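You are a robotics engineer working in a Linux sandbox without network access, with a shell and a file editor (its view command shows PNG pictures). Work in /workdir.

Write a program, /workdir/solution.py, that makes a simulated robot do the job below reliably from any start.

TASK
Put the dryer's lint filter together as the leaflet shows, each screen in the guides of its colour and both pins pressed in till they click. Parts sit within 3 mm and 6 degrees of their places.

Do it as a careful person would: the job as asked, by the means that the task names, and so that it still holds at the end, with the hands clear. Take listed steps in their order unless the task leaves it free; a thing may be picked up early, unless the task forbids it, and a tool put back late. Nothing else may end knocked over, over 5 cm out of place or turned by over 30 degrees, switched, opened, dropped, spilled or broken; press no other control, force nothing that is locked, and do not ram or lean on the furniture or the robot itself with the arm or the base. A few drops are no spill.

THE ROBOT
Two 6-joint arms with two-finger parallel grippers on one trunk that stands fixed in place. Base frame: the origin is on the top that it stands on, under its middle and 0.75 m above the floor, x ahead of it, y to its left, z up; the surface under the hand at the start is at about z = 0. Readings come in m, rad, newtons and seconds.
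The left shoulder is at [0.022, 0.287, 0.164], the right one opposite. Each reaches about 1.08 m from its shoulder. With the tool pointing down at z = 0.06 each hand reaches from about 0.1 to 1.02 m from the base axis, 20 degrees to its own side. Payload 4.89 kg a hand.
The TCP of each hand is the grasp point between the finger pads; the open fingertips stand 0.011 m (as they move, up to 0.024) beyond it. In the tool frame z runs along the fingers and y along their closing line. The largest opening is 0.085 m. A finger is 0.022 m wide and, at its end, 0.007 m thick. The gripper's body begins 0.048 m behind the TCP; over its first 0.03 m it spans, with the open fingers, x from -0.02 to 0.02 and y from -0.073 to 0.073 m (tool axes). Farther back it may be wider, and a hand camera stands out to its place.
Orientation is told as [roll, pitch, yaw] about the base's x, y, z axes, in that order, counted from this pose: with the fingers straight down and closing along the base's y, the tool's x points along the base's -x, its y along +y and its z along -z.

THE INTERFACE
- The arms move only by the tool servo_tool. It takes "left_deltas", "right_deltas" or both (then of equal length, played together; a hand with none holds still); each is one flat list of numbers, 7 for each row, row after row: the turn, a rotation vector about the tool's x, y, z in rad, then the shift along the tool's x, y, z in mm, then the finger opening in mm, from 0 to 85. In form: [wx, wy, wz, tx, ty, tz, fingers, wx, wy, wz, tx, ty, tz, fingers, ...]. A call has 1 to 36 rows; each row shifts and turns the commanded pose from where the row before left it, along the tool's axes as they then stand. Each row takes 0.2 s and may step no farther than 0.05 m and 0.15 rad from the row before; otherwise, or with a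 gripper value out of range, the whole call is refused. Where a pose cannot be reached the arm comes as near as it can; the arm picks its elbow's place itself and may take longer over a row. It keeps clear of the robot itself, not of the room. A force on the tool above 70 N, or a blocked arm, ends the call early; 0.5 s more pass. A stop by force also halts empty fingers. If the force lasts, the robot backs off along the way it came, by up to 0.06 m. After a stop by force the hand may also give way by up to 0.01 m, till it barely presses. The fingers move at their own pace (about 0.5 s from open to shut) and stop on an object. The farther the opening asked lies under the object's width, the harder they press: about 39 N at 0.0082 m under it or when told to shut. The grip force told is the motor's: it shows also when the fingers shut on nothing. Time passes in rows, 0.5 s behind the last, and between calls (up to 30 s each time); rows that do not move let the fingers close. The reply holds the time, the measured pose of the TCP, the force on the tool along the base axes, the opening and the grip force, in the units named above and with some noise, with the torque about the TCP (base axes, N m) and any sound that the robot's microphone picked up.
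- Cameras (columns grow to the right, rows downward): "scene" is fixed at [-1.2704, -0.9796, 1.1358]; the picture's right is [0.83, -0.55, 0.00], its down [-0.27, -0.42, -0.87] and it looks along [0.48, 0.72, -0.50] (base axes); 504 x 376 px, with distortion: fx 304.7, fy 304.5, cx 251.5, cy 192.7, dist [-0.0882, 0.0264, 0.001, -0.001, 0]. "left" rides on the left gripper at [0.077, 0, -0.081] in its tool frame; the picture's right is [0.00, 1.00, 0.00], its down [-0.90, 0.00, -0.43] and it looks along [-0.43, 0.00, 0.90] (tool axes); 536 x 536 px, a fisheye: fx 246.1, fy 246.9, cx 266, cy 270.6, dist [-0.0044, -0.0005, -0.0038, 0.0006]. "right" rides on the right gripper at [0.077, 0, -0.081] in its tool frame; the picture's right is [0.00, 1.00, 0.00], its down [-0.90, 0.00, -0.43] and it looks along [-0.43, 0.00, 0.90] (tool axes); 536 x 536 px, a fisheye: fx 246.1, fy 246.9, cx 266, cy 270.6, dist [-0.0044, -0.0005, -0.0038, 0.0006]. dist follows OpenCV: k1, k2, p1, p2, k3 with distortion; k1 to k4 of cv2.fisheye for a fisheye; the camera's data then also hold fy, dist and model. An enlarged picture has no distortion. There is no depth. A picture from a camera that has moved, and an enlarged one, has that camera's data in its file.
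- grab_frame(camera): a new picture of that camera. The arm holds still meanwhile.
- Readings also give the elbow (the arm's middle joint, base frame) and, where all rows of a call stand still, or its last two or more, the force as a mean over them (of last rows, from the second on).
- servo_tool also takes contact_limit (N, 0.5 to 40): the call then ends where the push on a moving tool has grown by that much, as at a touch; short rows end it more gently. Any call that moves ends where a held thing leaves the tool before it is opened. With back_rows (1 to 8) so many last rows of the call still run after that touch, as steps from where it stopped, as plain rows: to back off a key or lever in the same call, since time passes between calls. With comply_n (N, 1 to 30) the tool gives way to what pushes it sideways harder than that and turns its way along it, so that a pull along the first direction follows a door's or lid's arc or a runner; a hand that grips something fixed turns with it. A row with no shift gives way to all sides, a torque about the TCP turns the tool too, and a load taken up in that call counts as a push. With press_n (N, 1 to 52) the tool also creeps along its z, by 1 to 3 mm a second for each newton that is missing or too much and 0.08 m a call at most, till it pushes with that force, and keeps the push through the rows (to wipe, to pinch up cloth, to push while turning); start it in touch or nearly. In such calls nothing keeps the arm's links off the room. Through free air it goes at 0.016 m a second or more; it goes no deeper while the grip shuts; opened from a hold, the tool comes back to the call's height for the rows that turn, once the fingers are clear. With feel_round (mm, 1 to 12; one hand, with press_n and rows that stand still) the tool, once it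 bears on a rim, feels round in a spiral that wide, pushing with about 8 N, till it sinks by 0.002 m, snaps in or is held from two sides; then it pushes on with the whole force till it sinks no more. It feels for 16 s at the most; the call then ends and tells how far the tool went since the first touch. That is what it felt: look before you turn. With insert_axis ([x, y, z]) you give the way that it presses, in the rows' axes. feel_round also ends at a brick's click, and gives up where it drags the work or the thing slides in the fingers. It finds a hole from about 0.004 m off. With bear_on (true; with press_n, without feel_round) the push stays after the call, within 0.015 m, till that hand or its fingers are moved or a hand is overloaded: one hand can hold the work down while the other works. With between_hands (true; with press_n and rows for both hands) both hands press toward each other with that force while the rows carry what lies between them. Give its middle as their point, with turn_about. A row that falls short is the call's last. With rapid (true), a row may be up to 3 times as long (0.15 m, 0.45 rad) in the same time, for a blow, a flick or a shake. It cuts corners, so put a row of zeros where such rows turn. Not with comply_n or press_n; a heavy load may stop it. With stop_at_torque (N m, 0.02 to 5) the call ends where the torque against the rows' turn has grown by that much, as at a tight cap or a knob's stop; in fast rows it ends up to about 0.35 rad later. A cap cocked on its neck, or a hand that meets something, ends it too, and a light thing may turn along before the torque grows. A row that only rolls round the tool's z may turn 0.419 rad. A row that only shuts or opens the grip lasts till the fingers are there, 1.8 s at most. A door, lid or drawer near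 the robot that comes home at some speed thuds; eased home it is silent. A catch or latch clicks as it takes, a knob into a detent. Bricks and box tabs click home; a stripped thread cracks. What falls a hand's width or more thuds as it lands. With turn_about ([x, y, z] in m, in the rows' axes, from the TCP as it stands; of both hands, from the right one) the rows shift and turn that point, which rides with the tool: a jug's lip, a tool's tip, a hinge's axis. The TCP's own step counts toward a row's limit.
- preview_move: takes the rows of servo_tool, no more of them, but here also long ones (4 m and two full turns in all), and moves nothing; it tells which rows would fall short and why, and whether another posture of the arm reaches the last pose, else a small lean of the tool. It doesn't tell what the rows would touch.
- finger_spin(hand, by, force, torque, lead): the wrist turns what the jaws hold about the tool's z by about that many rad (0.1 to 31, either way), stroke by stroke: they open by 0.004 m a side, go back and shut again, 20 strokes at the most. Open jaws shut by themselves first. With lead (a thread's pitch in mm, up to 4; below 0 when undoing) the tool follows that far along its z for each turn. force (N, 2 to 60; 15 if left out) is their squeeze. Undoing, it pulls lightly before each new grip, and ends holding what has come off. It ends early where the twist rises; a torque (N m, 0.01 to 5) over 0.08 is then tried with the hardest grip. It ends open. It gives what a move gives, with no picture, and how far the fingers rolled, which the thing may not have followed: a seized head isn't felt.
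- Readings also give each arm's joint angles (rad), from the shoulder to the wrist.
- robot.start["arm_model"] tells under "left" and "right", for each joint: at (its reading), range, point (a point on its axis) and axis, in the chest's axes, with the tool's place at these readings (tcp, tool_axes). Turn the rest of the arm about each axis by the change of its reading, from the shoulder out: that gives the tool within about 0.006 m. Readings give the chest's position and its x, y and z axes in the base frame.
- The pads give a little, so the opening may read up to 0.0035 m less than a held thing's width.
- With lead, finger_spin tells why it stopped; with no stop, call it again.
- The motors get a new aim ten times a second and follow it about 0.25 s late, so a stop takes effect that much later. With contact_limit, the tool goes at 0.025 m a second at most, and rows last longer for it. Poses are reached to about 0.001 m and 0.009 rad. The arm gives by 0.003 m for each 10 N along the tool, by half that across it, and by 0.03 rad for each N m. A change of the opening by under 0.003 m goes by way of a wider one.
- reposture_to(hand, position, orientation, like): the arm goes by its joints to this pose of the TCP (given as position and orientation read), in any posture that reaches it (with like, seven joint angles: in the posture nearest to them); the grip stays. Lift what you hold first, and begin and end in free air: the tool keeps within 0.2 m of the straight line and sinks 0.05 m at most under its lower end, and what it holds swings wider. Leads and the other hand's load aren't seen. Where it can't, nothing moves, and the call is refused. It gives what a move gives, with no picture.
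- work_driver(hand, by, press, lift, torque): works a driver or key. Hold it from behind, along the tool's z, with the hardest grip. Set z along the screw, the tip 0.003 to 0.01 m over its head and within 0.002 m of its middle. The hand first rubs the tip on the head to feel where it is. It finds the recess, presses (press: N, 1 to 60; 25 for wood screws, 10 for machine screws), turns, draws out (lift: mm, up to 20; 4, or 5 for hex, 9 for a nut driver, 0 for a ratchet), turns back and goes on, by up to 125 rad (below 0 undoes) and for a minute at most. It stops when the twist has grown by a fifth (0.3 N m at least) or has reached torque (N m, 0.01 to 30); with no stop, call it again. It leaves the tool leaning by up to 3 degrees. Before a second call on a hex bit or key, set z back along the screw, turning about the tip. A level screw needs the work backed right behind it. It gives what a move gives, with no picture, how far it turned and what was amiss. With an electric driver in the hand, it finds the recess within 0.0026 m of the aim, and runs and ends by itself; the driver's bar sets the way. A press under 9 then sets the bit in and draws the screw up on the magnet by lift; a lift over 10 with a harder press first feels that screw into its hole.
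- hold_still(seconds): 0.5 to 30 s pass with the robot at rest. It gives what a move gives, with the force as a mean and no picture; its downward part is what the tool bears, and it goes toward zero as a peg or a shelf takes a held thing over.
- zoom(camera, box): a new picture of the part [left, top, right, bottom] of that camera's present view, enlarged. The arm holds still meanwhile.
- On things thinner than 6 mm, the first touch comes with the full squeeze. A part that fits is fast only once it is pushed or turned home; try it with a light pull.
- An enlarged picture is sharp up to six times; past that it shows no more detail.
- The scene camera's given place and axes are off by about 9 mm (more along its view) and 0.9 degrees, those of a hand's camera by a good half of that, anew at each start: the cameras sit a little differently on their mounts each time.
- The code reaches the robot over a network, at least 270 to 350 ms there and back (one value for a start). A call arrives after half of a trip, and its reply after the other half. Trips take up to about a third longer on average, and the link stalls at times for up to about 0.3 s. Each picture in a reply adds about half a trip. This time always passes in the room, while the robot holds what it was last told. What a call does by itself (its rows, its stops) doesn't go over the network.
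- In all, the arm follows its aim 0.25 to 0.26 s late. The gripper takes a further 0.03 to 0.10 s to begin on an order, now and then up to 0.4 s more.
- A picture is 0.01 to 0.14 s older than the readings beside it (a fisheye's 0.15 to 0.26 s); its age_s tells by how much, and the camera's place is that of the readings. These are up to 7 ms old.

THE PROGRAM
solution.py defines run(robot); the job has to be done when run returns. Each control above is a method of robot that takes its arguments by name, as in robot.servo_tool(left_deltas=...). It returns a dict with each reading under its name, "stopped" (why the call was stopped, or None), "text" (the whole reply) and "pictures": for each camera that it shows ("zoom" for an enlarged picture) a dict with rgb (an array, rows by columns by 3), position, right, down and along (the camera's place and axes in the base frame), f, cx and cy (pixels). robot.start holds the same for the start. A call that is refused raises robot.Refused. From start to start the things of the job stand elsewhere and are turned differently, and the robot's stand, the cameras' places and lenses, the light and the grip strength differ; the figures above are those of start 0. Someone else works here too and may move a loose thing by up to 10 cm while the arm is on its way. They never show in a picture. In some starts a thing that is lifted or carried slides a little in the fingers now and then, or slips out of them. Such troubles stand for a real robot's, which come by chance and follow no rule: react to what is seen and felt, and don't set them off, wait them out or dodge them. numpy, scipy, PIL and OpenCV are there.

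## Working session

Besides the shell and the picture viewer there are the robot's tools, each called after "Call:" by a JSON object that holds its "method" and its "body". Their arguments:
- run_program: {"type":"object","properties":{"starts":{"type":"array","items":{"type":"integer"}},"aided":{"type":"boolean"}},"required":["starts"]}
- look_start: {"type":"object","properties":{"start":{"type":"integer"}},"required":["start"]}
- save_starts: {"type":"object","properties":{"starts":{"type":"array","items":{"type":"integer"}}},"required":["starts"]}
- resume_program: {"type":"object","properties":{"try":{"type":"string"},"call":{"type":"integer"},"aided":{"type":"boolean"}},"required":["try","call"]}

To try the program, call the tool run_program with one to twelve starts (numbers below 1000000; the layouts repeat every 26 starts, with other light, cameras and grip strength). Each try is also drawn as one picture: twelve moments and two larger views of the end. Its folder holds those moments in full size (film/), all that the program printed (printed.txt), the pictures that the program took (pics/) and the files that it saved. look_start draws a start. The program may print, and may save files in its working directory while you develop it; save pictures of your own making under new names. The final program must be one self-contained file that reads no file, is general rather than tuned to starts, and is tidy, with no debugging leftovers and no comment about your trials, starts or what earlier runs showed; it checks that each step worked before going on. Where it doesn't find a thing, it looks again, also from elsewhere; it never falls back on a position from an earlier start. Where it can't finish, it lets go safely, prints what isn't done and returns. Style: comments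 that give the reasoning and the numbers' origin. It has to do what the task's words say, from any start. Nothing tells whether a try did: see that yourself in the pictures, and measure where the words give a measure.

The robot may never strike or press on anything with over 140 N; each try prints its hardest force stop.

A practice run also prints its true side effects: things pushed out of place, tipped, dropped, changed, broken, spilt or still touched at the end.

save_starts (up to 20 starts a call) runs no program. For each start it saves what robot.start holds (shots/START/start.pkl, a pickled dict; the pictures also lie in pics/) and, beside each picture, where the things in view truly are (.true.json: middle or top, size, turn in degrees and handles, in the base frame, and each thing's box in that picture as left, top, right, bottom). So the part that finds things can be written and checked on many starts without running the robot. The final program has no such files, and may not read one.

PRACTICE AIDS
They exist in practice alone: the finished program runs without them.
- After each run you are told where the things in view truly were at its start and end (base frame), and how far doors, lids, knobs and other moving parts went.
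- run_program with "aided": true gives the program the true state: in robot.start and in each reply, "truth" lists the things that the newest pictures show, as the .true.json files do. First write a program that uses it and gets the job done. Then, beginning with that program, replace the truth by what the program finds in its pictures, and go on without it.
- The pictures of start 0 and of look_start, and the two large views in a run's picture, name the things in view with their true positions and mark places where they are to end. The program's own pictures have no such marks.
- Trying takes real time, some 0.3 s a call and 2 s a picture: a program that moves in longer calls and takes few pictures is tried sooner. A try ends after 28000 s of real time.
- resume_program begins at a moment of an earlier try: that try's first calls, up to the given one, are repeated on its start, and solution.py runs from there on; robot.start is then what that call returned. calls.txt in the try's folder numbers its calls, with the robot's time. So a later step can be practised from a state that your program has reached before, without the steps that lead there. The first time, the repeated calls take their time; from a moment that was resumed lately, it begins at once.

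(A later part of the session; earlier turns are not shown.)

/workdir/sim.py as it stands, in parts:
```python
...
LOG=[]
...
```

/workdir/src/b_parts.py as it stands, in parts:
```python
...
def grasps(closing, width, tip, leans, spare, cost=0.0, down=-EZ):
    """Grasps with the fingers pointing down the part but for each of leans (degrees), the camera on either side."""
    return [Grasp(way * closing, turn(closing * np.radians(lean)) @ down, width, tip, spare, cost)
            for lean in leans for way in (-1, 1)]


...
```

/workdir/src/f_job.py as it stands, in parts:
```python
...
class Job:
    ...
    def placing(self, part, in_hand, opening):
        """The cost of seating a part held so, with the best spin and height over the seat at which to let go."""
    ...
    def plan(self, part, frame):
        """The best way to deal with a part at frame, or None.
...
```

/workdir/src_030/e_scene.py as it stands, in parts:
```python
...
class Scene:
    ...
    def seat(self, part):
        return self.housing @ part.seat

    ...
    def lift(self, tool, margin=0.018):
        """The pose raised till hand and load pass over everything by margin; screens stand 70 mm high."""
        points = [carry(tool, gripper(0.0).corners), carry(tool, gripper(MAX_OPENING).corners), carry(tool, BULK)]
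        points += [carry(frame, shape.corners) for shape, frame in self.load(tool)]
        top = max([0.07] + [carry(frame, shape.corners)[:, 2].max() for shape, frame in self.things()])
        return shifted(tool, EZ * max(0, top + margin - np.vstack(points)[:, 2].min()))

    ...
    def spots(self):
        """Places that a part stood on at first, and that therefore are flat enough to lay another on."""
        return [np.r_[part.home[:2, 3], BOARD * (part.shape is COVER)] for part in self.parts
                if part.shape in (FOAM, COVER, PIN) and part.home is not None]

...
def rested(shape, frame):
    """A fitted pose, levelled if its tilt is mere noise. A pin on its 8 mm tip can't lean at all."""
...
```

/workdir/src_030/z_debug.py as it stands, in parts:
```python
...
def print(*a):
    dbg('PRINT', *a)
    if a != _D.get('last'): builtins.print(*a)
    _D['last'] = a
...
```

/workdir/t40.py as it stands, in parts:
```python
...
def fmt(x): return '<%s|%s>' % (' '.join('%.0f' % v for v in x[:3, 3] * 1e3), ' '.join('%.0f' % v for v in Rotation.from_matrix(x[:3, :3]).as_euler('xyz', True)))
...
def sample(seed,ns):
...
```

```bash
cd /workdir && cat src/b_parts.py && cat t40.py
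```

```text
# ---------------------------------------------------------------- the hand and the parts
# Sizes are in mm. Those of the hand come from the robot's description, those of the parts and of
# the fingers' backs were measured on enlarged pictures.

DOWN = np.diag([-1.0, 1.0, -1.0])
CAMERA = pose([0.0774, 0, -0.0816], turn(EY * -np.radians(25.5)) @ turn(EZ * np.pi / 2))
MAX_OPENING = 0.085
MAX_ROWS = 36
BOARD = 8 * MM
# The force that counts as a touch (N): five times the noise of the readings.
TOUCH = 3.5

# Hue, its spread (degrees) and least saturation. Orange is told from wood by its saturation.
COLOURS = {"blue": (215, 17, 0.5), "red": (358, 11, 0.5), "orange": (22, 8, 0.72),
           "green": (122, 32, 0.38), "purple": (272, 26, 0.36)}


def tip_reach(opening):
    """How far the fingertips stand beyond the TCP: they swing on 57 mm links, from 11 to 24 mm."""
    return np.sqrt(0.0572 ** 2 - (opening / 2 - 0.005) ** 2) - 0.0325


@functools.cache
def gripper(opening):
    half, tip = opening / 2 / MM, tip_reach(opening) / MM
    shape = Shape().box((-20, 20), (-73, 73), (-78, -48))
    for side in (-1, 1):
        for width, thick, first, last in ((11, 7.5, 0, 38), (7, 12, 7, 18), (7, 16, 18, 38), (19, 32, 38, 72)):
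            shape.box((-width, width), (side * half, side * (half + thick)), (tip - last, tip - first))
    return shape


def pad_edges():
    """What the camera sees of the wide open pads: far edge, tip, and the light stripe on the near side."""
    shape = Shape()
    for side in (-1, 1):
        flip, out = np.array([1, side, 1]), side * EY
        for start, end, first, second in (((-10.7, 42.7, -20), (-10.7, 42.7, 5), -EX, -out),
                                          ((-6, 42.7, 11.2), (6, 42.7, 11.2), EZ, -out),
                                          ((10.7, 44.5, -24), (10.7, 44.5, 6), EX, -out),
                                          ((10.7, 49.7, -24), (10.7, 49.7, 2), EX, out),
                                          ((10.7, 45, -26), (10.7, 49.3, -26), EX, -EZ)):
            for point in np.linspace(start, end, 10):
                shape.edge(point * flip, first, second)
    return shape


def housing_shape():
    """Origin under its middle, x from the orange guides to the purple ones."""
    shape = Shape().ring((-84, 84), (-44, 44), (0, 52), (4, 4, 0), 0.5, "top")
    shape.ring((-94, 94), (-54, 54), (34, 40), (10, 10, 0), 0.5)
    for end in (-1, 1):
        shape.post(106 * end, (0, 46), 12, sides=True)
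        shape.circle(106 * end, 46, 12, 1).circle(106 * end, 46, 4.6, 1, hole=True)
        for side in (-1, 1):
            for guide in (-60, 0, 60):
                shape.box((guide + 2.7 * side, guide + 6.6 * side), (34 * end, 41 * end), (7, 52), 0.7, "top")
            for bay in (-30, 30):
                shape.box((bay + 13 * side, bay + 16 * side), (16 * end, 30 * end), (7, 29), 0.7, "top")
    return shape


def cover_shape():
    shape = Shape().box((-89, 89), (-49, 49), (0, 29), 0.5).box((-35, 35), (-7, 7), (29, 47), 2.5, "top")
    for end in (-1, 1):
        shape.post(106 * end, (0, 6), 12).circle(106 * end, 6, 12, 1).circle(106 * end, 6, 5.4, 1, hole=True)
    return shape


def board_shapes():
    """The board with three racks for the screens and two sockets, and the one with two rails for the seal."""
    racks = Shape().box((-110, 110), (-85, 85), (0, 8), 0.5, "top")
    rails = Shape().box((-125, 125), (-123, 123), (0, 8), 0.5, "top")
    for side, socket in ((-1, -90), (1, -35)):
        racks.post(socket, (0, 34), 12).circle(socket, 34, 12, 1).circle(socket, 34, 5, 1, hole=True)
        rails.box((-122, -8), (56 * side, 64 * side), (0, 20), 0.5, "top")
        for rack in (-55, 0, 55):
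            racks.box((35, 75), (rack + 2.7 * side, rack + 10.7 * side), (0, 20), 0.5, "top")
    return racks, rails


def screen_shape(colour):
    shape = Shape(colour).ring((-2, 2), (-39, 39), (-31, 31), (0, 6, 10), 0.7)
    # In the fingers it is seen edge-on, where only its corners tell how it sits: they get more points.
    for x, y, z in itertools.product((-0.9, -0.4, 0.4, 0.9), (-1, 1), (-1, 1)):
        shape.edge((x, 39 * y, 31 * z), y * EY, z * EZ, 0.7)
    return shape


# Points on the hand behind the fingers (its body and the camera), and round a joint of the wrist.
BULK = Shape().box((-34, 34), (-34, 34), (-190, -85)).box((30, 100), (-23, 23), (-112, -70)).edges[::3, :3]
JOINT = 0.058 * unit(np.array([step for step in itertools.product((-1, 0, 1), repeat=3) if any(step)], float))
PADS, HOUSING, COVER, (RACKS, RAILS) = pad_edges(), housing_shape(), cover_shape(), board_shapes()
# Where the boards hold their parts, each of which lies with its x across the board.
HOMES = {RACKS: {"screen": [(55, y, 0) for y in (-55, 0, 55)]},
         RAILS: {"frame": [(-65, 0, 0)], "cover": [(65, 0, 0)]}}
FOAM = Shape("blue").box((-12, 12), (-39, 39), (-30, 30), 2.5)
SEAL = Shape("black").ring((-92.5, 92.5), (-52.5, 52.5), (-3, 3), (7, 7, 0), 0.8)
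PIN = (Shape("red").post(0, (-20, 4), 4, sides=True).post(0, (4, 19), 10.5, sides=True)
       .circle(0, -20, 4, -1, 1.5).circle(0, 4, 10.5, -1, 1).circle(0, 19, 10.5, 1, 2))
# The leaflet on its stand: x goes into the print, which leans back by 30 degrees. Its rules and
# borders, as (y, z) of their two ends, serve to find it; the fingers hide its upper part.
LEAFLET = Shape().box((0, 60), (-212, 212), (-10, 305), edges=None)
LEAFLET_LEAN = turn(EY * np.radians(30))
LEAFLET_LINES = ([((y, 10), (y, 190)) for y in (-212, -102, 0, 102, 212)]
                 + [((10 * side, z), (200 * side, z)) for z in (0, 141) for side in (-1, 1)])
# The foot of the robot's trunk. The robot keeps its arm clear of itself, but not what it carries.
TRUNK = Shape().post(0, (0, 120), 50)
HOUSING_BODY = np.array([94, 54, 52]) * MM
CLOSED = Shape().add(HOUSING, 0).add(SEAL, 43).add(COVER, 46)


# ---------------------------------------------------------------- the leaflet

# The cost of a grasp that is only worth trying where there is no room for a better one.
CRAMPED = 4.0


class Grasp:
    """A way to hold a part: the tool's pose in the part's frame.

    The fingers point along along and close along closing on width, with their tips at tip (mm).
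    They still hold if they get spare mm less deep. cost ranks the ways.
    """

    def __init__(self, closing, along, width, tip, spare, cost):
        self.width, self.spare, self.cost = width * MM, spare * MM, cost
        self.tool = pose(np.array(tip) * MM - tip_reach(self.width) * along,
                         np.c_[np.cross(closing, along), closing, along])
        # 8 mm a side covers any error of the pictures; 2.5 mm a side is all the room between the blocks.
        self.wide, self.loose = min(self.width + 16 * MM, MAX_OPENING), self.width + 5 * MM


def grasps(closing, width, tip, leans, spare, cost=0.0, down=-EZ):
    """Grasps with the fingers pointing down the part but for each of leans (degrees), the camera on either side."""
    return [Grasp(way * closing, turn(closing * np.radians(lean)) @ down, width, tip, spare, cost)
            for lean in leans for way in (-1, 1)]


def lying_grasps(width, low, height, spare):
    """Slanted holds on a part that lies on its -x side, so that a quarter turn of the hand stands it up.

    The lower corner of the pads, 11 mm from their middle, comes down to low (mm) under the part's axis.
    """
    return [grasp for lean in (25, 35, 45, 55, 65)
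            for grasp in grasps(EY, width, (11 * np.cos(np.radians(lean)) - low, 0, height), [lean], spare, 3.0)]


def cramped_grasps(closing, width, height, skews):
    """Holds on a pin that lies close to a wall: askew to its axis, and leaning to reach under a ledge."""
    return [grasp for skew in skews for low, leans in ((6, [0]), (3, [-35, 35])) for grasp
            in grasps(turn(EX * np.radians(skew)) @ closing, width, (-low, 0, height), leans, low - 1, CRAMPED, -EX)]


class Part:
    """A part and its seat in the housing (mm).

    depth is its way from the first edge that it may meet down to the seat; it is guided well enough
    to be let go from fall above the seat. spins are the turns about its upright that change nothing,
    twins all such turns.
    """

    def __init__(self, name, shape, seat, depth, fall, holds, spins=2, reversible=True):
        self.name, self.kind, self.shape, self.grasps = name, name.split()[-1], shape, holds
        self.seat, self.depth, self.fall = pose(np.array(seat) * MM), depth * MM, fall * MM
        self.spins = [pose(rotation=turn(EZ * 2 * np.pi * k / spins)) for k in range(spins)]
        self.twins = self.spins + [spin @ pose(rotation=turn(EX * np.pi)) for spin in self.spins if reversible]
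        # Its pose now and when it was first seen, and poses along the way on which it last slipped out.
        self.frame, self.home, self.trail = None, None, []
        self.placed = False

    def over(self, height):
        """Its pose on the way in, counted from the seat."""
        return pose(EZ * height)

    def error(self, frame, goal):
        """The step from frame to goal, for the twin of frame that needs the least turn."""
        return min((gap(frame @ twin, goal) for twin in self.twins), key=lambda step: np.linalg.norm(step[3:]))


class Seal(Part):
    def over(self, height):
        """The far bar goes first, 4 degrees down, and is drawn against the rim as it sinks.

        So each short bar in turn has most of the 3 mm of play, where a level frame has half of it.
        """
        bar = pose(EX * 0.089)
        return pose([3 * MM - 0.18 * height, 0, height]) @ bar @ pose(rotation=turn(EY * -0.07)) @ inv(bar)


def parts_list():
    """The parts in the leaflet's order: foam blocks, screens, seal frame, cover, pins."""
    slight, steep = (0, -15, 15), (0, -15, 15, -30, 30, -45, 45)
    # The grasps with down=-EX can't seat a part. They serve to move one that lies awkwardly.
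    foam = (grasps(EX, 24, (0, 0, 5), steep, 10) + grasps(EY, 78, (0, 0, 10), steep[:5], 6, 2.0)
            + lying_grasps(78, 9, 9, 7) + grasps(EZ, 60, (-6, 0, 0), steep[:5], 9, down=-EX))
    screen = (grasps(EX, 4, (0, 0, 14), steep, 7) + lying_grasps(78, 1.4, 14, 1.5)
              + grasps(EZ, 62, (-1.4, 0, 0), [0], 1.5, down=-EX)
              + grasps(EZ, 62, (-1.4, 28, 0), slight, 1.5, 1.0, down=-EX)
              + grasps(EY, 78, (-1.4, 0, 0), [0], 1.5, 1.0, down=-EX)
              + grasps(EY, 78, (-1.4, 0, 20), slight, 1.5, 2.0, down=-EX))
    # The seal is seated by a short bar, because the blocks leave no room for a finger at the long ones.
    seal = (grasps(EX, 7, (89, 0, -4), slight, 3) + grasps(EX, 7, (89, 0, -1), [0], 1, 2.0)
            + grasps(EY, 7, (0, 49, -4), slight, 3) + grasps(EY, 7, (55, 49, -4), slight, 3)
            + grasps(EY, 7, (-55, 49, -4), slight, 3))
    cover = grasps(EY, 14, (0, 0, 31), [0], 5) + grasps(EY, 14, (0, 0, 34), slight[1:], 3, 1.0)
    # Held askew, the pin's head measures from 21 mm to its diagonal of 26 mm.
    pin = (grasps(EY, 21, (0, 0, 5), steep[:5], 5) + lying_grasps(21, 9, 4, 4)
           + grasps(EY, 21, (-2, 0, 8.5), [30, 45], 3, down=-EX) + grasps(EY, 21, (0, 0, 12), [60, 90], 4, down=-EX)
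           + grasps(EY, 21, (-6, 0, 11), [0], 4, down=-EX) + grasps(EZ, 40, (-6, 0, 0), [0], 4, 1.5, down=-EX)
           + cramped_grasps(EY, 23.5, 11, (0, -18, 18, -36, 36)) + cramped_grasps(EZ, 40, 0, (0, -18, 18, -36, 36)))
    return [*(Part("foam block", FOAM, (x, 0, 37), 45, 20, foam) for x in (-30, 30)),
            *(Part(f"{colour} screen", screen_shape(colour), (x, 0, 38), 45, 24, screen)
              for colour, x in (("orange", -60), ("green", 0), ("purple", 60))),
            Seal("seal frame", SEAL, (0, 0, 43), 25, 16, seal),
            Part("cover", COVER, (0, 0, 46), 6, 2.5, cover, reversible=False),
            *(Part("pin", PIN, (x, 0, 48), 24, 14, pin, spins=24, reversible=False) for x in (-106, 106))]


# random dropped poses: is there a plan that ends in the seat?
from sim import *
from multiprocessing import Pool
import warnings; warnings.simplefilter('ignore')
def fmt(x): return '<%s|%s>' % (' '.join('%.0f' % v for v in x[:3, 3] * 1e3), ' '.join('%.0f' % v for v in Rotation.from_matrix(x[:3, :3]).as_euler('xyz', True)))
def world(k,n):
    job=Job(Fake()); sc=job.scene; L=lay[k]; get=lambda n:[x for x in L if n in x[0]]
    F=lambda x:pose(x[1],turn(EZ*np.radians(x[2]))@turn(EY*np.radians(90 if x[3]>45 else 0)))
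    sc.housing=at_height(F(get('housing')[0]),0); lf=get('leaflet')[0]
    sc.leaflet=pose([*lf[1][:2],0],turn(EZ*np.radians(lf[2]+90)))@pose([-.0965,0,0],LEAFLET_LEAN); used=[]
    for p in sc.parts:
        c=[x for x in get(p.name.split()[0]) if not any(x is u for u in used)]
        c.sort(key=lambda x:np.linalg.norm(x[1]-sc.housing[:3,3]))
        if c: used.append(c[0]); p.home=p.frame=F(c[0]) if p.shape is not COVER else at_height(F(c[0]),BOARD)
    x=get('purple mesh')[0]; sc.boards[RACKS]=pose([*x[1][:2],0],turn(EZ*np.radians(x[2]+90)))@pose([-.055,0,0])
    x=get('filter cover')[0]; sc.boards[RAILS]=pose([*x[1][:2],0],turn(EZ*np.radians(x[2]+90)))@pose([-.065,0,0])
    sc.mark_free(); job.arm.tool=sc.stations(0)[0]
    for q in sc.parts[:n]: q.frame,q.placed=sc.seat(q),True
    return job,sc.parts[n]
def sample(seed,ns):
    rnd=np.random.default_rng(seed)
    while True:
        k=int(rnd.integers(26)); job,p=world(k,int(rnd.choice(ns))); sc=job.scene
        if p.home is not None: break
    while True:
        s=rnd.uniform()**2; xy=(1-s)*p.home[:2,3]+s*sc.seat(p)[:2,3]+rnd.normal(0,.05,2); yaw=turn(EZ*rnd.uniform(0,6.3))
        head=p.shape is PIN and rnd.uniform()<.3
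        base=pose(EZ*.019,turn(EX*np.pi)) if head else pose(EZ*p.shape.extent[0],turn(EY*-np.pi/2))
        for z in (0,BOARD):
            f=pose([*xy,z],yaw)@base
            if xy[0]>0 and sc.clearance(carry(f,p.shape.edges[:,:3]),p)>.0005 and (z==0 or sc.clearance(np.array([[*xy,.004]]),p)<0): p.frame=f; return k,job,p,head
def one(a):
    k,job,p,head=sample(*a); out=[]; f0=p.frame; t=time.time()
    for _ in range(4):
        w=job.plan(p,p.frame); out.append(LOG[-1][1])
        if w is None or w[2] is None: break
        p.frame=rested(p.shape,w[2]); job.arm.tool=job.scene.lift(w[2]@w[0].tool)
    return a[0],k,head,fmt(f0),out,w is not None and w[2] is None,time.time()-t
if __name__=='__main__':
    ns=eval(sys.argv[1]); seeds=eval(sys.argv[2])
    with Pool(2) as P: R=P.map(one,[(s,ns) for s in seeds],1)
    for r in R:
        if not r[5] or r[4][0]>20 or len(seeds)<30: print(r[:4],np.round(r[4],1),r[5])
    print('fail',sum(not r[5] for r in R),'of',len(R),'stages',np.bincount([len(r[4]) for r in R if r[5]]),'t',max(r[6] for r in R))
```

```bash
cd /workdir && cat src/e_scene.py
```

```text
# ---------------------------------------------------------------- knowing where things are

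# The lane for long moves and turns lies this far ahead and is twice this wide. A load sweeps 0.16 m
# round, and there clears the trunk as well as what stands behind and beside the parts.
LANE, LANE_SIDE = 0.25, 0.18
# The map of free room has 5 mm cells and spans 1.5 m each way from the trunk.
CELL, CELLS = 0.005, 600


def cells(points):
    return np.clip(np.rint(points[:, :2] / CELL) + CELLS // 2, 0, CELLS - 1).astype(np.int32)


class Scene:
    """What stands where, as the working hand's camera has seen it, and safe travel over it."""

    def __init__(self, robot, arm):
        self.robot, self.arm = robot, arm
        self.mount = np.eye(4)
        self.parts = parts_list()
        self.housing = self.leaflet = None
        self.boards = {}
        self.surveys = 0
        # For each cell, how far it lies from room that is known to be free of furniture.
        self.unknown = np.full((CELLS, CELLS), CELL)
        self.held, self.in_hand = None, None

    # ---- the model

    def shell(self):
        """The housing as it shows from outside: with the seal and the cover once that is on."""
        return CLOSED if any(part.shape is COVER and part.placed for part in self.parts) else HOUSING

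    def things(self, but=None):
        """(shape, pose) of all that is known to stand on the counter, but for one part or the shell."""
        shell = self.shell()
        known = [(part.shape, part.frame) for part in self.parts
                 if part.frame is not None and part not in (but, self.held)
                 and not (shell is CLOSED and part.placed and part.shape is not PIN)]
        return known + ([] if self.housing is None or but is shell else [(shell, self.housing)])

    def fixtures(self):
        """What else is in the way. The boards count 1.5 mm lower, since the fingers may feel down to them."""
        known = [(TRUNK, np.eye(4)), *((shape, at_height(frame, -1.5 * MM)) for shape, frame in self.boards.items())]
        return known + ([] if self.leaflet is None else [(LEAFLET, self.leaflet)])

    def middle(self):
        """How far to the left the work lies, by the best mark that is known."""
        start = pose(self.robot.start[f"{self.arm.side}_position"])
        return next(frame[1, 3] for frame in (self.leaflet, self.housing, start) if frame is not None)

    def load(self, tool):
        return [(self.held.shape, tool @ self.in_hand)] if self.held else []

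    def seat(self, part):
        return self.housing @ part.seat

    def move_housing(self, frame):
        for part in self.parts:
            if part.placed:
                part.frame = frame @ inv(self.housing) @ part.frame
        self.housing = frame

    def clearance(self, points, but=None):
        """The least distance from the points to anything known; 40 mm at most."""
        nearest = 0.04
        for shape, frame in self.things(but) + self.fixtures():
            local = (points - frame[:3, 3]) @ frame[:3, :3]
            near = np.all(np.abs(local) < shape.extent + nearest, axis=1)
            if near.any():
                nearest = min(nearest, shape.distance(local[near]).min())
        return nearest

    def mark_free(self):
        """No furniture stands among the parts, the leaflet and the robot, whose shoulder sweeps 0.2 m round."""
        sweeps = [self.arm.base + 0.2 * turn(EZ * angle) @ EX for angle in np.radians(range(0, 360, 30))]
        marks = np.vstack([*sweeps, -0.3 * EX, *(frame[:3, 3] for _, frame in self.things()),
                           *(carry(frame, shape.corners) for shape, frame in self.fixtures())])
        outline = cv2.convexHull(cells(np.vstack([marks, marks * EY])))
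        unknown = cv2.fillConvexPoly((self.unknown > 0).astype(np.uint8), outline, 0)
        self.unknown = ndimage.distance_transform_edt(unknown) * CELL

    def risk(self, points):
        """A cost for standing out of the free room. It rises steeply past 50 mm, the least that a hand needs."""
        columns, rows = cells(points).T
        return (self.unknown[rows, columns].max() / 0.05) ** 3

    # ---- travel

    def lift(self, tool, margin=0.018):
        """The pose raised till hand and load pass over everything by margin; screens stand 70 mm high."""
        points = [carry(tool, gripper(0.0).corners), carry(tool, gripper(MAX_OPENING).corners), carry(tool, BULK)]
        points += [carry(frame, shape.corners) for shape, frame in self.load(tool)]
        top = max([0.07] + [carry(frame, shape.corners)[:, 2].max() for shape, frame in self.things()])
        return shifted(tool, EZ * max(0, top + margin - np.vstack(points)[:, 2].min()))

    def route(self, goal):
        """A safe way to the goal that the arm can follow, or None."""
        centre = self.in_hand[:3, 3] if self.held else np.zeros(3)
        lanes = [((near, self.middle() - LANE_SIDE), (far, self.middle() + LANE_SIDE))
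                 for near, far in ((LANE - 0.07, LANE), (LANE, LANE), (LANE + 0.08, LANE + 0.08))]
        # A hand that leans back toward the trunk may have to pass further out, or over it.
        ways = [(self.lift, lane) for lane in lanes] + [(functools.partial(self.lift, margin=0.13), lanes[1])]
        if apart(self.lift(self.arm.tool), self.lift(goal)) < 0.13 and askew(self.arm.tool, goal) < 0.6:
            ways.insert(0, (self.lift, (-np.inf, np.inf)))
        routes = filter(None, (self.arm.route(goal, lift, centre, lane) for lift, lane in ways))
        if self.held:
            load = carry(self.in_hand, self.held.shape.edges[:, :3])
            routes = sorted(routes, key=lambda route: round(max(self.arm.crowding(tool, load) for tool in route)))
        return next(filter(self.arm.reaches, routes), None)

    def travel(self, *goals):
        """Go to the first of the goals that can be reached."""
        route = next(filter(None, map(self.route, goals)), None)
        if route is None:
            raise Trouble("the hand can't get there")
        stopped = self.arm.move(route, rest=2)
        if stopped or apart(self.arm.tool, route[-1]) > 0.01:
            raise Trouble(f"the hand didn't arrive ({stopped})")

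    def upright(self, x, y=0.0, z=0.0, across=True):
        """The two upright poses of the hand at a place of the housing, the safer and nearer one first.

        The camera stands out across the housing, or else along it.
        """
        tools = [self.housing @ pose([x, y, z], turn(EZ * (yaw + across * np.pi / 2)) @ DOWN) for yaw in (0, np.pi)]
        return sorted(tools, key=lambda tool: askew(self.arm.tool, tool) + self.risk(carry(tool, BULK)))

    # ---- pictures

    def _view(self, picture):
        view = View(picture, self.mount, self.arm.opening)
        self.arm.tool = view.tool
        dbg_view(view)  # DBG
        return view

    def overview(self):
        return self._view(self.robot.grab_frame(camera=self.arm.side)["pictures"][self.arm.side])

    def close_up(self, points, margin=0.012):
        """An enlarged picture that holds the points, with margin (m) round them."""
        lens = View(self.robot.start["pictures"][self.arm.side], np.eye(4))
        local = carry(inv(self.arm.tool @ CAMERA @ self.mount), points)
        depth = np.maximum(local[:, 2:], 0.02)
        plane = np.clip(np.vstack([(local[:, :2] + side) / depth for side in (-margin, margin)]), -1.6, 1.6)
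        middle, half = (plane.min(0) + plane.max(0)) / 2, np.ptp(plane, axis=0).max() / 2
        # The enlarged picture spans the box's corners, which the fisheye draws in more than its sides.
        low, high, far = middle - half, middle + half, np.abs(middle) + half
        sides = [[low[0], far[1], 1], [far[0], low[1], 1], [high[0], far[1], 1], [far[0], high[1], 1]]
        pixels = lens.project(carry(lens.camera, np.array(sides)))[range(4), [0, 1, 0, 1]]
        first = np.clip(pixels[:2], 0, len(lens.rgb) - 41)
        box = [*first, *np.clip(pixels[2:], first + 40, len(lens.rgb) - 1)]
        return self._view(self.robot.zoom(camera=self.arm.side, box=[float(x) for x in box])["pictures"]["zoom"])

    # ---- finding

    def stations(self, round_number):
        """Places to look from, 0.3 m up in the middle of the reach."""
        pattern = [[(0.34, 0.0, 0.0), (0.36, -0.15, 0.0), (0.27, 0.19, 0.0)],
                   [(0.36, 0.17, 0.6), (0.22, 0.0, -0.6), (0.32, -0.17, -0.6)],
                   [(0.28, -0.2, 0.6), (0.4, 0.0, 0.0), (0.22, 0.2, -0.6)]][round_number % 3]
        return [pose([x, self.middle() + y, 0.3], turn(EZ * yaw) @ DOWN) for x, y, yaw in pattern]

    def look_round(self, round_number):
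        for station in self.stations(round_number):
            with contextlib.suppress(Trouble):
                self.travel(station)
                yield self.overview()

    def headed(self, view, frame):
        """The housing's pose turned so that its orange guides are at -x; as before if they don't show."""
        tops = np.array([[x + side, y, 52] for x in (-60, 60) for side in (-4.6, 4.6) for y in (-37, 37)]) * MM
        pixels = view.project(carry(frame, tops))[None]
        tint = (view.sample(view.layer("purple"), pixels) - view.sample(view.layer("orange"), pixels))[0]
        vote = tint @ np.sign(tops[:, 0]) + (0 if self.housing is None else 0.5 * frame[:3, 0] @ self.housing[:3, 0])
        if abs(vote) < 0.2:
            raise Trouble("the colours of the guides don't show")
        return frame if vote > 0 else frame @ pose(rotation=turn(EZ * np.pi))

    def find_housing(self):
        """Search for the housing from above. The first time it also serves to calibrate the camera."""
        shape = self.shell()
        for round_number in range(2):
            for view in self.look_round(round_number):
                others = self.load(view.tool)
                fits = [refine([view], shape, guess, LEVEL, (6, 4, 3, 2), others)
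                        for guess in sweep(view, shape, 0, 0.075 if shape is CLOSED else 0.052, view.eye, 0.3)]
                frame = max(fits, key=lambda fit: fit[1])[0]
                view = self.close_up(carry(frame, shape.corners))
                frame, agree = track(view, shape, frame, NEARLY_LEVEL, others)
                dbg("find_housing", frame, agree)  # DBG
                if agree > 0.65:
                    frame = self.headed(view, at_height(levelled(frame), 0))
                    if self.housing is not None:
                        return self.move_housing(frame)
                    if self.calibrate(frame):
                        return None
        raise Trouble("the housing wasn't found")

    def calibrate(self, frame):
        """Fit the camera's mount to the pads and to the housing, seen from near by with the hand turned.

        False if the housing was moved away meanwhile.
        """
        pads, housings = [], []
        for yaw in (-0.8, 0.8):
            self.travel(*(pose(frame[:3, 3] + [x, 0, 0.15], turn(EZ * yaw) @ DOWN) for x in (0.02, 0.08)))
            view = self.close_up(carry(frame, HOUSING.corners))
            frame, agree = track(view, HOUSING, frame, NEARLY_LEVEL, [])
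            if agree < 0.65:
                return False
            frame = at_height(levelled(frame), 0)
            housings.append((view, frame))
            pads.append(self.pad_view())
        fit_mount(self.mount, pads, housings)
        self.housing = track(view, HOUSING, frame, LEVEL, [])[0]
        dbg("mount", self.mount, [track(view, HOUSING, frame, LEVEL, []) for view, frame in housings])  # DBG
        return True

    def pad_view(self):
        return View(self.close_up(carry(self.arm.tool, PADS.edges[:, :3]), 0.011).picture, self.mount)

    def follow_housing(self, view):
        """Update the housing's pose from a close view. False if it isn't there any more."""
        shape = self.shell()
        found, agree = track(view, shape, self.housing, LEVEL, self.things(shape) + self.load(view.tool))
        dbg("follow", gap(self.housing, found)[[0, 1, 5]] * 1e3, agree)  # DBG
        if agree > 0.65:
            self.move_housing(found)
        return agree > 0.65

    def find_boards(self, views, loose):
        """Each board is looked for where it was, and under each part that it holds at first."""
        for shape, homes in HOMES.items():
            guesses = [at_height(levelled(part.frame), 0) @ pose(rotation=turn(EZ * yaw)) @ pose(np.array(home) * -MM)
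                       for part in loose if part.frame is not None for home in homes.get(part.kind, ())
                       for yaw in (-np.pi / 2, np.pi / 2)]
            guesses = [pose(guess[:3, 3], turn(EZ * np.arctan2(guess[1, 0], guess[0, 0]))) for guess in guesses]
            fits = [refine(views, shape, guess, LEVEL, (6, 4, 3, 2), self.things())
                    for guess in guesses + ([self.boards[shape]] if shape in self.boards else [])]
            frame, agree = max(fits, key=lambda fit: fit[1], default=(None, 0))
            dbg("board", frame, sorted(fit[1] for fit in fits)[:-4:-1])  # DBG
            if agree > 0.65:
                self.boards[shape] = frame

    def sightings(self, part, views):
        """Lists of fits of a part to views from afar; each further list takes longer to make."""
        shape, others = part.shape, self.things(part)
        centre, radius = self.housing[:3, 3], 0.5
        if shape.colour in COLOURS:
            yield [best_fit(some, shape, settle(some, shape, cloud, others), others)
                   for cloud, some in coloured_places(views, shape.colour, centre, radius)]
            return
        views, found = views[-3:], []

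        def slanted(guesses):
            return [best_fit(views, shape, [tumble(views, shape, guess, self.housing)], others) for guess in guesses]

        yield slanted(part.trail)
        # Seal and cover lie level on their board, unless they were dropped or moved.
        z, top = (0.023, 0.003) if shape is SEAL else (BOARD, 0.029)
        for view in views:
            found.append(sweep(view, shape, z, top, centre, radius))
            yield [best_fit(views, shape, [guess], others) for guess in found[-1]]
        for guess in distinct(itertools.chain(*zip(*found)), 0.03, 6):
            yield slanted([guess])

    def find(self, part, views):
        """The likeliest pose of a part, or None."""
        # Half of a coloured outline doesn't agree by chance. Without a hue to go by, any straight edges
        # may agree, so the dark seal needs a larger share, and the pale cover on the pale counter the largest.
        least = {SEAL: 0.58, COVER: 0.74}.get(part.shape, 0.45)
        for fits in self.sightings(part, views):
            fits = [(frame, merit) for frame, merit in fits if merit > least and not self.mistaken(part, frame)]
            if fits:
                dbg("survey", part.name, sorted(fits, key=lambda fit: -fit[1])[:3])  # DBG
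                return rested(part.shape, max(fits, key=lambda fit: fit[1])[0])
        dbg("survey", part.name, [])  # DBG
        return None

    def mistaken(self, part, frame):
        """Whether a fit has only caught something that looks alike: a twin, another oblong, or a drawing."""
        core = carry(frame, 0.5 * part.shape.edges[:, :3])
        for shape, other in self.things(part) + self.fixtures():
            if shape in (part.shape, LEAFLET) and shape.distance(carry(inv(other), core)).min() < -MM:
                return True
            if shape in (HOUSING, SEAL) and part.shape is COVER and apart(frame, other) < 0.06 and frame[2, 3] < 0.035:
                return True
        # It rests on the counter at the lowest, and on the cover, 75 mm up, at the highest.
        return not -0.012 < carry(frame, part.shape.corners)[:, 2].min() < 0.08

    def survey(self):
        """Look over the whole counter, from more and more places till all loose parts are found."""
        loose, views = [part for part in self.parts if not part.placed], []
        for part in loose:
            part.frame = None
        for _ in range(3):
            views += self.look_round(self.surveys)
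            self.surveys += 1
            if len(views) < 2:
                continue
            if self.leaflet is None:
                self.leaflet = find_leaflet(views[-3:], self.housing[:3, 3])
            for part in loose:
                if part.frame is None:
                    part.frame = self.find(part, views)
            if all(part.frame is not None for part in loose):
                break
        # Of two alike the one nearer to the housing goes first, as it may stand in the other's way.
        for first, second in zip(loose, loose[1:]):
            if first.shape is second.shape and second.frame is not None and (
                    first.frame is None or apart(second.frame, self.housing) < apart(first.frame, self.housing)):
                first.frame, second.frame = second.frame, first.frame
        if views:
            self.find_boards(views[-3:], loose)
        self.mark_free()
        for part in loose:
            part.home = part.frame if part.home is None else part.home

    def spots(self):
        """Places that a part stood on at first, and that therefore are flat enough to lay another on."""
        return [np.r_[part.home[:2, 3], BOARD * (part.shape is COVER)] for part in self.parts
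                if part.shape in (FOAM, COVER, PIN) and part.home is not None]

    def begin(self):
        # The hand may start behind the top of the leaflet, which stands 0.27 m high.
        self.arm.move([at_height(self.arm.tool, 0.36)], 0.02)
        self.travel(*self.stations(0))
        self.mount[:] = rough_mount(self.pad_view())
        self.find_housing()


def levelled(frame):
    """The frame with its most upright axis set plumb."""
    axis = np.abs(frame[2, :3]).argmax()
    up = frame[:3, axis] * np.sign(frame[2, axis])
    return nudged(frame, np.r_[0, 0, 0, unit(np.cross(up, EZ)) * np.arccos(min(1, up[2]))])


def rested(shape, frame):
    """A fitted pose, levelled if its tilt is mere noise. A pin on its 8 mm tip can't lean at all."""
    tilt = np.linalg.norm(gap(frame, levelled(frame))[3:])
    if tilt < np.radians(30 if shape is PIN and abs(frame[2, 2]) > 0.8 else 2.5):
        frame = levelled(frame)
    if shape is PIN and abs(frame[2, 2]) < 0.8:
        across = unit(np.cross(frame[:3, 2], EZ))
        frame = pose(frame[:3, 3], np.c_[np.cross(across, frame[:3, 2]), across, frame[:3, 2]])
    return frame
```

```bash
cd /workdir && cat src/d_arm.py && cat sim.py && cat build.sh
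```

```text
# ---------------------------------------------------------------- an arm

class Trouble(Exception):
    """A step didn't work out; the caller looks again and tries anew."""


class Arm:
    """Kinematics of one arm and its moves, given as poses of the tool in the base frame."""

    def __init__(self, robot, side):
        self.robot, self.side, self.reply = robot, side, robot.start
        self.asked = MAX_OPENING
        self.heard = ""
        self.tool = self.measured()
        model = robot.start["arm_model"][side]
        chest = pose(robot.start["chest position"], np.array(robot.start["chest axes"]).T)
        self.at, self.range = np.array(model["at"]), np.array(model["range"])
        self.points = carry(chest, np.array(model["point"]))
        self.axes = unit(np.array(model["axis"]) @ chest[:3, :3].T)
        self.home = chest @ pose(model["tcp"], turn(turn_of(np.array(model["tool_axes"]).T)))
        self.base = self.points[0] * [1, 1, 0]
        # The arms mirror each other: the first joint turns the right one to the left, and the reverse.
        self.mirror = np.sign(self.axes[0, 2])
        steps = np.diff(self.points[[1, 3, 4]], axis=0)
        self.upper, self.fore = np.linalg.norm(np.cross(steps, self.axes[1]), axis=1)
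        self.offset = (self.points[5] - self.points[0]) @ self.axes[1]
        self.wrist = (self.points[6] - self.points[4]) @ self.axes[5] * -self.mirror
        self.length = (self.home[:3, 3] - self.points[5]) @ self.home[:3, 2]

    def read(self, name):
        return np.array(self.reply[f"{self.side}_{name}"])

    def measured(self):
        return pose(self.read("position"), Rotation.from_euler("xyz", self.read("orientation")).as_matrix() @ DOWN)

    @property
    def opening(self):
        return float(self.read("opening"))

    def forward(self, joints):
        frame = np.eye(4)
        for point, axis, angle in zip(self.points, self.axes, joints - self.at):
            rotation = turn(axis * angle)
            frame = frame @ pose(point - rotation @ point, rotation)
        return frame @ self.home

    def solve(self, frame):
        """Joints for a tool pose (elbow up, wrist outward) with the places of the arm's outer joints, or None."""
        along = frame[:3, 2]
        hand = frame[:3, 3] - self.length * along
        out = hand - self.points[0]
        radius = np.hypot(out[0], out[1])
        if radius < 1.15 * abs(self.offset):
            return None
        heading = np.arctan2(out[1], out[0]) - np.arcsin(self.offset / radius)
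        ahead, across = turn(EZ * heading)[:, :2].T
        link = unit(np.cross(along, across))
        wrist = hand - self.wrist * link
        far, high = (wrist - self.points[0]) @ ahead, wrist[2] - self.points[1, 2]
        bend = (far ** 2 + high ** 2 - self.upper ** 2 - self.fore ** 2) / (2 * self.upper * self.fore)
        # Near a straight elbow or a wrist in line with it, small moves need fast joints.
        if abs(bend) > 0.975 or abs(along @ across) > 0.9:
            return None
        elbow = np.arccos(bend)
        shoulder = np.arctan2(far, high) - np.arctan2(self.fore * np.sin(elbow), self.upper + self.fore * bend)
        joints = np.array([self.mirror * wrap(heading), shoulder, 0, elbow,
                           shoulder + elbow + np.arctan2(link[2], link @ ahead),
                           np.arccos(self.mirror * along @ across),
                           -self.mirror * np.arctan2(-link @ frame[:3, 1], -link @ frame[:3, 0])])
        margin = np.minimum(0.1, np.ptp(self.range, axis=1) / 2)
        if np.any(joints < self.range[:, 0] + margin) or np.any(joints > self.range[:, 1] - margin):
            return None
        return joints, np.vstack([hand, np.linspace(wrist, wrist - 1.1 * self.offset * across, 3)])

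    def crowding(self, frame, load):
        """A cost for the points of a load (tool frame) coming within 30 mm of the arm's foot and shoulder."""
        solved = self.solve(frame)
        if solved is None:
            return 0.0
        side = turn(self.axes[0] * (solved[0][0] - self.at[0])) @ (self.points[1] - self.points[0])
        # Both are 120 mm thick, and the shoulder's cap stands out a little past the upper arm.
        balls = self.points[0] + [-0.06 * EZ, 0 * side, 0.6 * side, 1.15 * side]
        room = np.linalg.norm(carry(frame, load)[:, None] - balls, axis=-1).min() - 0.06
        return (max(0, 0.03 - room) / 0.01) ** 2

    def route(self, goal, lift, centre, lane):
        """Poses to goal: up, across and down, with the last joint in its range.

        lift raises a pose to a safe height. The hand turns about centre (tool frame), so that a load
        sweeps as little as it can. It travels and turns in the lane, a level box given by two corners.
        """
        ends = [lift(self.tool), lift(goal)]
        solved = [self.solve(frame) for frame in ends]
        if solved[1] is None:
            return None
        first = self.read("joint angles") if solved[0] is None else solved[0][0]
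        last = solved[1][0]
        hand = -self.length * EZ
        nearest = min(0.25, *(np.linalg.norm((carry(frame, hand) - self.base)[:2]) for frame in ends))

        def off_foot(frame):
            out = (carry(frame, hand) - self.base) * [1, 1, 0]
            return lift(shifted(frame, out * max(0, nearest / np.linalg.norm(out) - 1)))

        def in_lane(frame):
            place = carry(frame, centre)[:2]
            return shifted(frame, np.r_[np.clip(place, *lane) - place, 0])

        turns = list(map(in_lane, ends))
        places = [carry(frame, centre) for frame in turns]
        count = int(max(apart(*turns) / 0.15, np.abs(last - first).max() / 0.5)) + 1
        between = []
        for share in np.arange(1, count) / count:
            rotation = self.forward(first + share * (last - first))[:3, :3]
            between.append(pose(places[0] + share * (places[1] - places[0]) - rotation @ centre, rotation))
        return [ends[0], *map(off_foot, [turns[0], *between, turns[1]]), ends[1], goal]

    def _rows(self, poses, step, twist):
        rows, frame = [], self.tool
        for goal in poses:
            shift, spin = goal[:3, 3] - frame[:3, 3], turn_of(inv(frame) @ goal)
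            count = int(np.ceil(max(np.linalg.norm(shift) / step, np.linalg.norm(spin) / twist) - 1e-6))
            for k in range(count):
                axes = frame[:3, :3] @ turn(spin * k / count)
                rows.append([*spin / count, *axes.T @ shift / count / MM, self.asked / MM])
            frame = goal
        return rows

    def _deltas(self, rows):
        return {f"{self.side}_deltas": [float(value) for row in rows for value in row]}

    def _servo(self, rows, **options):
        for first in range(0, len(rows), MAX_ROWS):
            self.reply = self.robot.servo_tool(**self._deltas(rows[first:first + MAX_ROWS]), **options)
            self.heard += self.reply["text"]
            dbg_reply(self)  # DBG
            if self.reply["stopped"]:
                break
        # Each move starts from the reading, and so makes up for what the last one was off.
        self.tool = self.measured()
        return self.reply["stopped"]

    def reaches(self, poses):
        """Whether the arm can follow these poses from where it is, by the robot's own check."""
        if any(self.solve(frame) is None for frame in poses[1:]):
            return False
        # The check skips what lies within a row, so the rows are as short as one call allows.
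        for step in (0.03, 0.05, 0.08, 0.13, 0.3):
            rows = self._rows(poses, step, 5 * step)
            if len(rows) <= MAX_ROWS:
                break
        try:
            return not rows or "fall short" not in self.robot.preview_move(**self._deltas(rows[:MAX_ROWS]))["text"]
        except self.robot.Refused:
            return False

    def move(self, poses, step=0.035, twist=0.14, rest=1, **options):
        """Follow the poses at step metres and twist radians a row. Gives why it was stopped, or None."""
        rows, still = self._rows(poses, step, twist), [0] * 6 + [self.asked / MM]
        return self._servo(rows + [still] * (rest if rows else max(rest, 1)), **options)

    def feel(self, poses, step, force=TOUCH):
        """Go from pose to pose, with a new reading at each, till something is touched. True if it is."""
        return any(self.move([goal], step, contact_limit=force) for goal in poses)

    def shift(self, by, step=0.01, **options):
        return self.move([shifted(self.tool, by)], step, **options)

    def grip(self, opening, pace=1.0):
        """Ask for an opening, at pace metres a row."""
        count = max(1, int(np.ceil(abs(opening - self.asked) / pace)))
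        ramp = np.linspace(self.asked, opening, count + 1)[1:]
        self.asked = opening
        return self._servo([[0] * 6 + [width / MM] for width in [*ramp, opening]])

    def way_aside(self, other):
        """Joint angles on the way to behind the robot: past the other hand and the trunk, or else round outside.

        The hand starts in free air, but furniture may stand close beside it and hang over the counter.
        So the arm first turns away as it is, and only draws itself up once it no longer points ahead.
        """
        joints = self.read("joint angles")

        def posture(swing, lean=joints[1], bend=joints[3]):
            return [swing, lean, 0, bend, joints[4] + lean + bend - joints[1] - joints[3], *joints[5:]]

        # Shoulder and elbow for the hand about 0.35 m from the foot, low and high, for either set of the wrist.
        low, high = ((-0.42, 1.93), (-0.05, 0.65)) if joints[5] > 0 else ((0.2, 1.3), (-0.05, 0.85))
        # The parts lie spread over some 0.7 m. Hands that are further apart may have furniture between them.
        inward = abs(self.tool[1, 3] - other.tool[1, 3]) < 0.7
        if turn(EZ * self.mirror * joints[0]) @ EX @ (self.tool[:3, 3] - self.base) < 0:
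            # The arm reaches backward over its own shoulder, and can't leave that posture on the way.
            stations = [posture(joints[0] + swing, -0.5, 0.35) for swing in ((0.6, 3.2) if inward else (-1.7,))]
        elif inward:
            away = joints[0] + 0.35
            side = max(away, 0.6)
            stations = [posture(away), posture(side, *low), posture(side + 0.6, *high), posture(2.2, *high)]
        else:
            stations = [posture(joints[0] - 0.35), posture(-2.7, *high)]
        return [step for pair in zip([joints, *stations], stations) for step in np.linspace(*pair, 11)[1:]]

    def park(self, other):
        """Get out of the other arm's way. Where something stops it, it backs off from that. True if it got there."""
        path = [self.forward(joints) for joints in self.way_aside(other)]
        if not self.move(path, step=0.045):
            return True
        reached = np.argmin([apart(self.tool, frame) for frame in path])
        self.move(path[:reached][:-4:-1])
        return False

# planning-only dry run over all layouts with the true places
import sys,pickle,re,ast,time,json,glob
for f in ('a_geom','b_parts','c_view','d_arm','e_scene','f_job'): exec(open(f'/workdir/src/{f}.py').read())
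np.set_printoptions(precision=2,suppress=True,linewidth=200)
LOG=[]
def dbg(*a): LOG.append(a)
def dbg_reply(a): pass
lay={}
for l in open('lay.txt'):
    if l.startswith('=='): k=int(l.split()[1]); lay[k]=[]
    else:
        m=re.match(r'\s+(.*?) (\[.*?\]) (\[.*?\]) (\S+) (\d*)',l)
        if m: lay[k].append((m[1],np.array(ast.literal_eval(m[2])),float(m[4]),float(m[5] or 0)))
class Fake:
    class Refused(Exception): pass
    start=pickle.load(open('runs/014_start10/path.pkl','rb'))[1]
    def preview_move(self,**k): return {'text':''}
def sim(k,jitter=0,seed=0):
    rnd=np.random.default_rng(seed); job=Job(Fake()); sc=job.scene; arm=job.arm; L=lay[k]
    get=lambda n:[x for x in L if n in x[0]]
    F=lambda x:pose(x[1],turn(EZ*np.radians(x[2]))@turn(EY*np.radians(90 if x[3]>45 else 0)))
    sc.housing=at_height(F(get('housing')[0]),0); lf=get('leaflet')[0]
    LF=pose([*lf[1][:2],0],turn(EZ*np.radians(lf[2]+90)))@pose([-.0965,0,0],LEAFLET_LEAN); sc.leaflet=LF
    obs={'leaflet':(Shape().box((0,6),(-210,210),(0,305),edges=None),LF),'trunk':(Shape().post(0,(0,120),50).post(-55,(0,700),25),np.eye(4))}
    t=(get('cream trolley') or [(0,[.488,lf[1][1]+.507],-90)])[0]
    obs['trolley']=(Shape().box((-188,188),(-118,118),(0,724),edges=None),pose([*t[1][:2],0],turn(EZ*np.radians(t[2]+90))))
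    used=[]
    for p in sc.parts:
        c=[x for x in get(p.name.split()[0]) if not any(x is u for u in used)]
        c.sort(key=lambda x:np.linalg.norm(x[1]-sc.housing[:3,3]))
        if c: used.append(c[0]); p.frame=F(c[0]) if p.shape is not COVER else at_height(F(c[0]),BOARD)
    sc.mark_free(); arm.tool=sc.stations(0)[2]; worst={}; notes=[]
    def move(poses,*a,**kw):
        for a,b in zip([arm.tool,*poses],poses):
            g=gap(a,b); n=int(max(np.linalg.norm(g[:3])/.02,np.linalg.norm(g[3:])/.15))+1
            for s in np.arange(1,n+1)/n:
                T=nudged(a,g*s); P={'hand':np.vstack([carry(T,BULK),carry(T,gripper(round(arm.asked,2)).corners)])}; so=arm.solve(T)
                if so: P['wrist']=(so[1][:,None]+JOINT).reshape(-1,3)
                if sc.held: P['load']=carry(T@sc.in_hand,sc.held.shape.edges[:,:3])
                if sc.held:
                    d=.03-.01*arm.crowding(T,carry(sc.in_hand,sc.held.shape.edges[:,:3]))**.5
                    if d<worst.get('sh'+p.name[:2],(9,))[0]: worst['sh'+p.name[:2]]=(d,'',p.name[:5],np.round(T[:3,3],2))
                for on,(sh,G) in obs.items():
                    for pn,q in P.items():
                        d=sh.distance(carry(inv(G),q)).min()
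                        if d<worst.get(on,(9,))[0]: worst[on]=(d,pn,p.name[:5],np.round(T[:3,3],2))
        arm.tool=poses[-1]
    arm.move=move; job.check_hold=lambda:0; job.sees_housing=lambda:True; tp=0
    for p in sc.parts:
        if p.frame is not None:
            t0=time.time(); way=job.plan(p,p.frame); tp=max(tp,time.time()-t0)
            if way is None: notes.append(p.name+' NOWAY')
            else:
                g,tool,laid=way; lean=np.degrees(np.arccos(min(1,-tool[2,2])))
                notes.append(f'{p.name[:2]}{LOG[-1][1]:.1f}'+(f'/{lean:.0f}' if lean>1 else '')+('W' if g.width>.07 else ''))
                hover=sc.lift(tool); inward=unit(np.array([LANE,sc.middle(),hover[2,3]])-hover[:3,3]); arm.asked=.085
                try:
                    sc.travel(shifted(hover,.095*inward+.02*EZ),hover); sc.travel(shifted(hover,.02*inward),hover); arm.asked=g.wide; move([hover,tool])
                    sc.held,sc.in_hand,job.grasp,job.origin=p,inv(g.tool),g,tool
                    spin,drop=job.bring(p); move([job.goal(spin,drop)]); sc.held=None; arm.asked=.085
                    if drop: notes[-1]+=f'd{drop*1e3:.0f}'
                    along=p.seat[0,3]; sc.travel(*map(sc.lift,sc.upright(along-np.sign(along)*.02,z=.15)+sc.upright(along,0,.15,False)))
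                except Trouble as e: notes.append(str(e)); sc.held=None
        p.frame,p.placed=sc.seat(p),True
    print(k,' '.join(notes),f'{tp:.1f}s |',' | '.join(f'{n} {v[0]*1e3:.0f} {v[1]} {v[2]} {v[3]}' for n,v in worst.items() if v[0]<.03))
if __name__=='__main__':
    for k in map(int,sys.argv[1:] or range(26)): sim(k)
#!/bin/bash
cd /workdir
if [ "$1" = final ]; then cat src/{a_geom,b_parts,c_view,d_arm,e_scene,f_job}.py | grep -v '# DBG$' > solution.py
else cat src/{a_geom,b_parts,c_view,d_arm,e_scene,f_job,z_debug}.py > solution.py; fi
python3 -c "exec(open('/workdir/solution.py').read())" && wc -l solution.py
```

```bash
cd /workdir && cat > t41.py <<'EOF'
from t40 import *
for seed in eval(sys.argv[1]):
    k,job,p,head=sample(seed,(7,8)); print('seed',seed,'lay',k,'head',head,'seat',fmt(job.scene.seat(p)), 'spots',np.round(job.scene.spots(),3).tolist())
    print(' seating',[(i,round(job.placing(p,inv(g.tool),g.loose)[0],1)) for i,g in enumerate(p.grasps) if job.placing(p,inv(g.tool),g.loose)[0]<np.inf])
    for _ in range(3):
        w=job.plan(p,p.frame)
        if w is None: print('  none'); break
        print('  at',fmt(p.frame),'cost %.1f'%LOG[-1][1],'grasp',p.grasps.index(w[0]),'tool',fmt(w[1]),'laid',w[2] is not None and fmt(w[2]))
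        if w[2] is None: break
        p.frame=rested(p.shape,w[2]); job.arm.tool=job.scene.lift(w[2]@w[0].tool)
EOF
OMP_NUM_THREADS=1 OPENBLAS_NUM_THREADS=1 python3 t41.py "(10,20,21)"
```

```text
seed 10 lay 20 head True seat <418 -46 48|0 0 -1> spots [[0.25, 0.317, 0.0], [0.472, 0.287, 0.0], [0.391, -0.254, 0.008], [0.384, 0.039, 0.0], [0.228, 0.109, 0.0]]
 seating [(0, np.float64(0.8)), (1, np.float64(0.8)), (2, np.float64(1.2)), (3, np.float64(1.9)), (4, np.float64(1.9)), (5, np.float64(1.2)), (6, np.float64(2.8)), (9, np.float64(2.8)), (11, np.float64(1.5)), (52, np.float64(4.3)), (53, np.float64(4.3)), (58, np.float64(4.2)), (59, np.float64(4.0))]
  at <197 116 19|180 0 -175> cost 30.0 grasp 27 tool <197 116 31|180 0 -175> laid <391 -254 27|180 0 180>
  at <391 -254 27|180 0 180> cost 30.0 grasp 27 tool <391 -254 39|180 0 180> laid <391 -254 27|180 0 180>
  at <391 -254 27|180 0 180> cost 30.0 grasp 27 tool <391 -254 39|180 0 180> laid <391 -254 27|180 0 180>
seed 20 lay 23 head True seat <104 -42 48|0 0 4> spots [[0.232, 0.152, 0.0], [0.131, 0.259, 0.0], [0.375, -0.257, 0.008], [0.168, 0.08, 0.0], [0.285, 0.238, 0.0]]
 seating [(0, np.float64(0.8)), (1, np.float64(0.8)), (2, np.float64(1.5)), (3, np.float64(1.9)), (4, np.float64(1.9)), (5, np.float64(1.5)), (6, np.float64(3.0)), (9, np.float64(3.0)), (11, np.float64(2.6)), (13, np.float64(3.8)), (52, np.float64(4.3)), (53, np.float64(4.4))]
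  at <224 70 19|180 0 148> cost 30.2 grasp 26 tool <224 70 31|180 -0 103> laid <232 152 19|180 0 180>
  at <232 152 19|180 0 180> cost 30.0 grasp 26 tool <232 152 31|180 0 0> laid <232 152 19|180 0 180>
  at <232 152 19|180 0 180> cost 30.0 grasp 26 tool <232 152 31|180 0 0> laid <232 152 19|180 0 180>
seed 21 lay 7 head True seat <120 -20 48|0 0 161> spots [[0.202, 0.194, 0.0], [0.169, 0.292, 0.0], [0.391, -0.304, 0.008], [0.185, 0.105, 0.0], [0.446, 0.239, 0.0]]
 seating [(0, np.float64(0.8)), (1, np.float64(0.8)), (2, np.float64(1.5)), (3, np.float64(1.9)), (4, np.float64(1.9)), (5, np.float64(1.5)), (6, np.float64(3.0)), (9, np.float64(3.0)), (11, np.float64(2.6)), (13, np.float64(3.8)), (52, np.float64(4.3)), (53, np.float64(4.0))]
  at <333 181 27|180 0 -116> cost 30.9 grasp 26 tool <333 181 39|-180 0 -101> laid <391 -304 27|180 0 -0>
  at <391 -304 27|180 0 -0> cost 30.0 grasp 26 tool <391 -304 39|180 0 180> laid <391 -304 27|180 0 -0>
  at <391 -304 27|180 0 -0> cost 30.0 grasp 26 tool <391 -304 39|180 0 180> laid <391 -304 27|180 0 -0>
```

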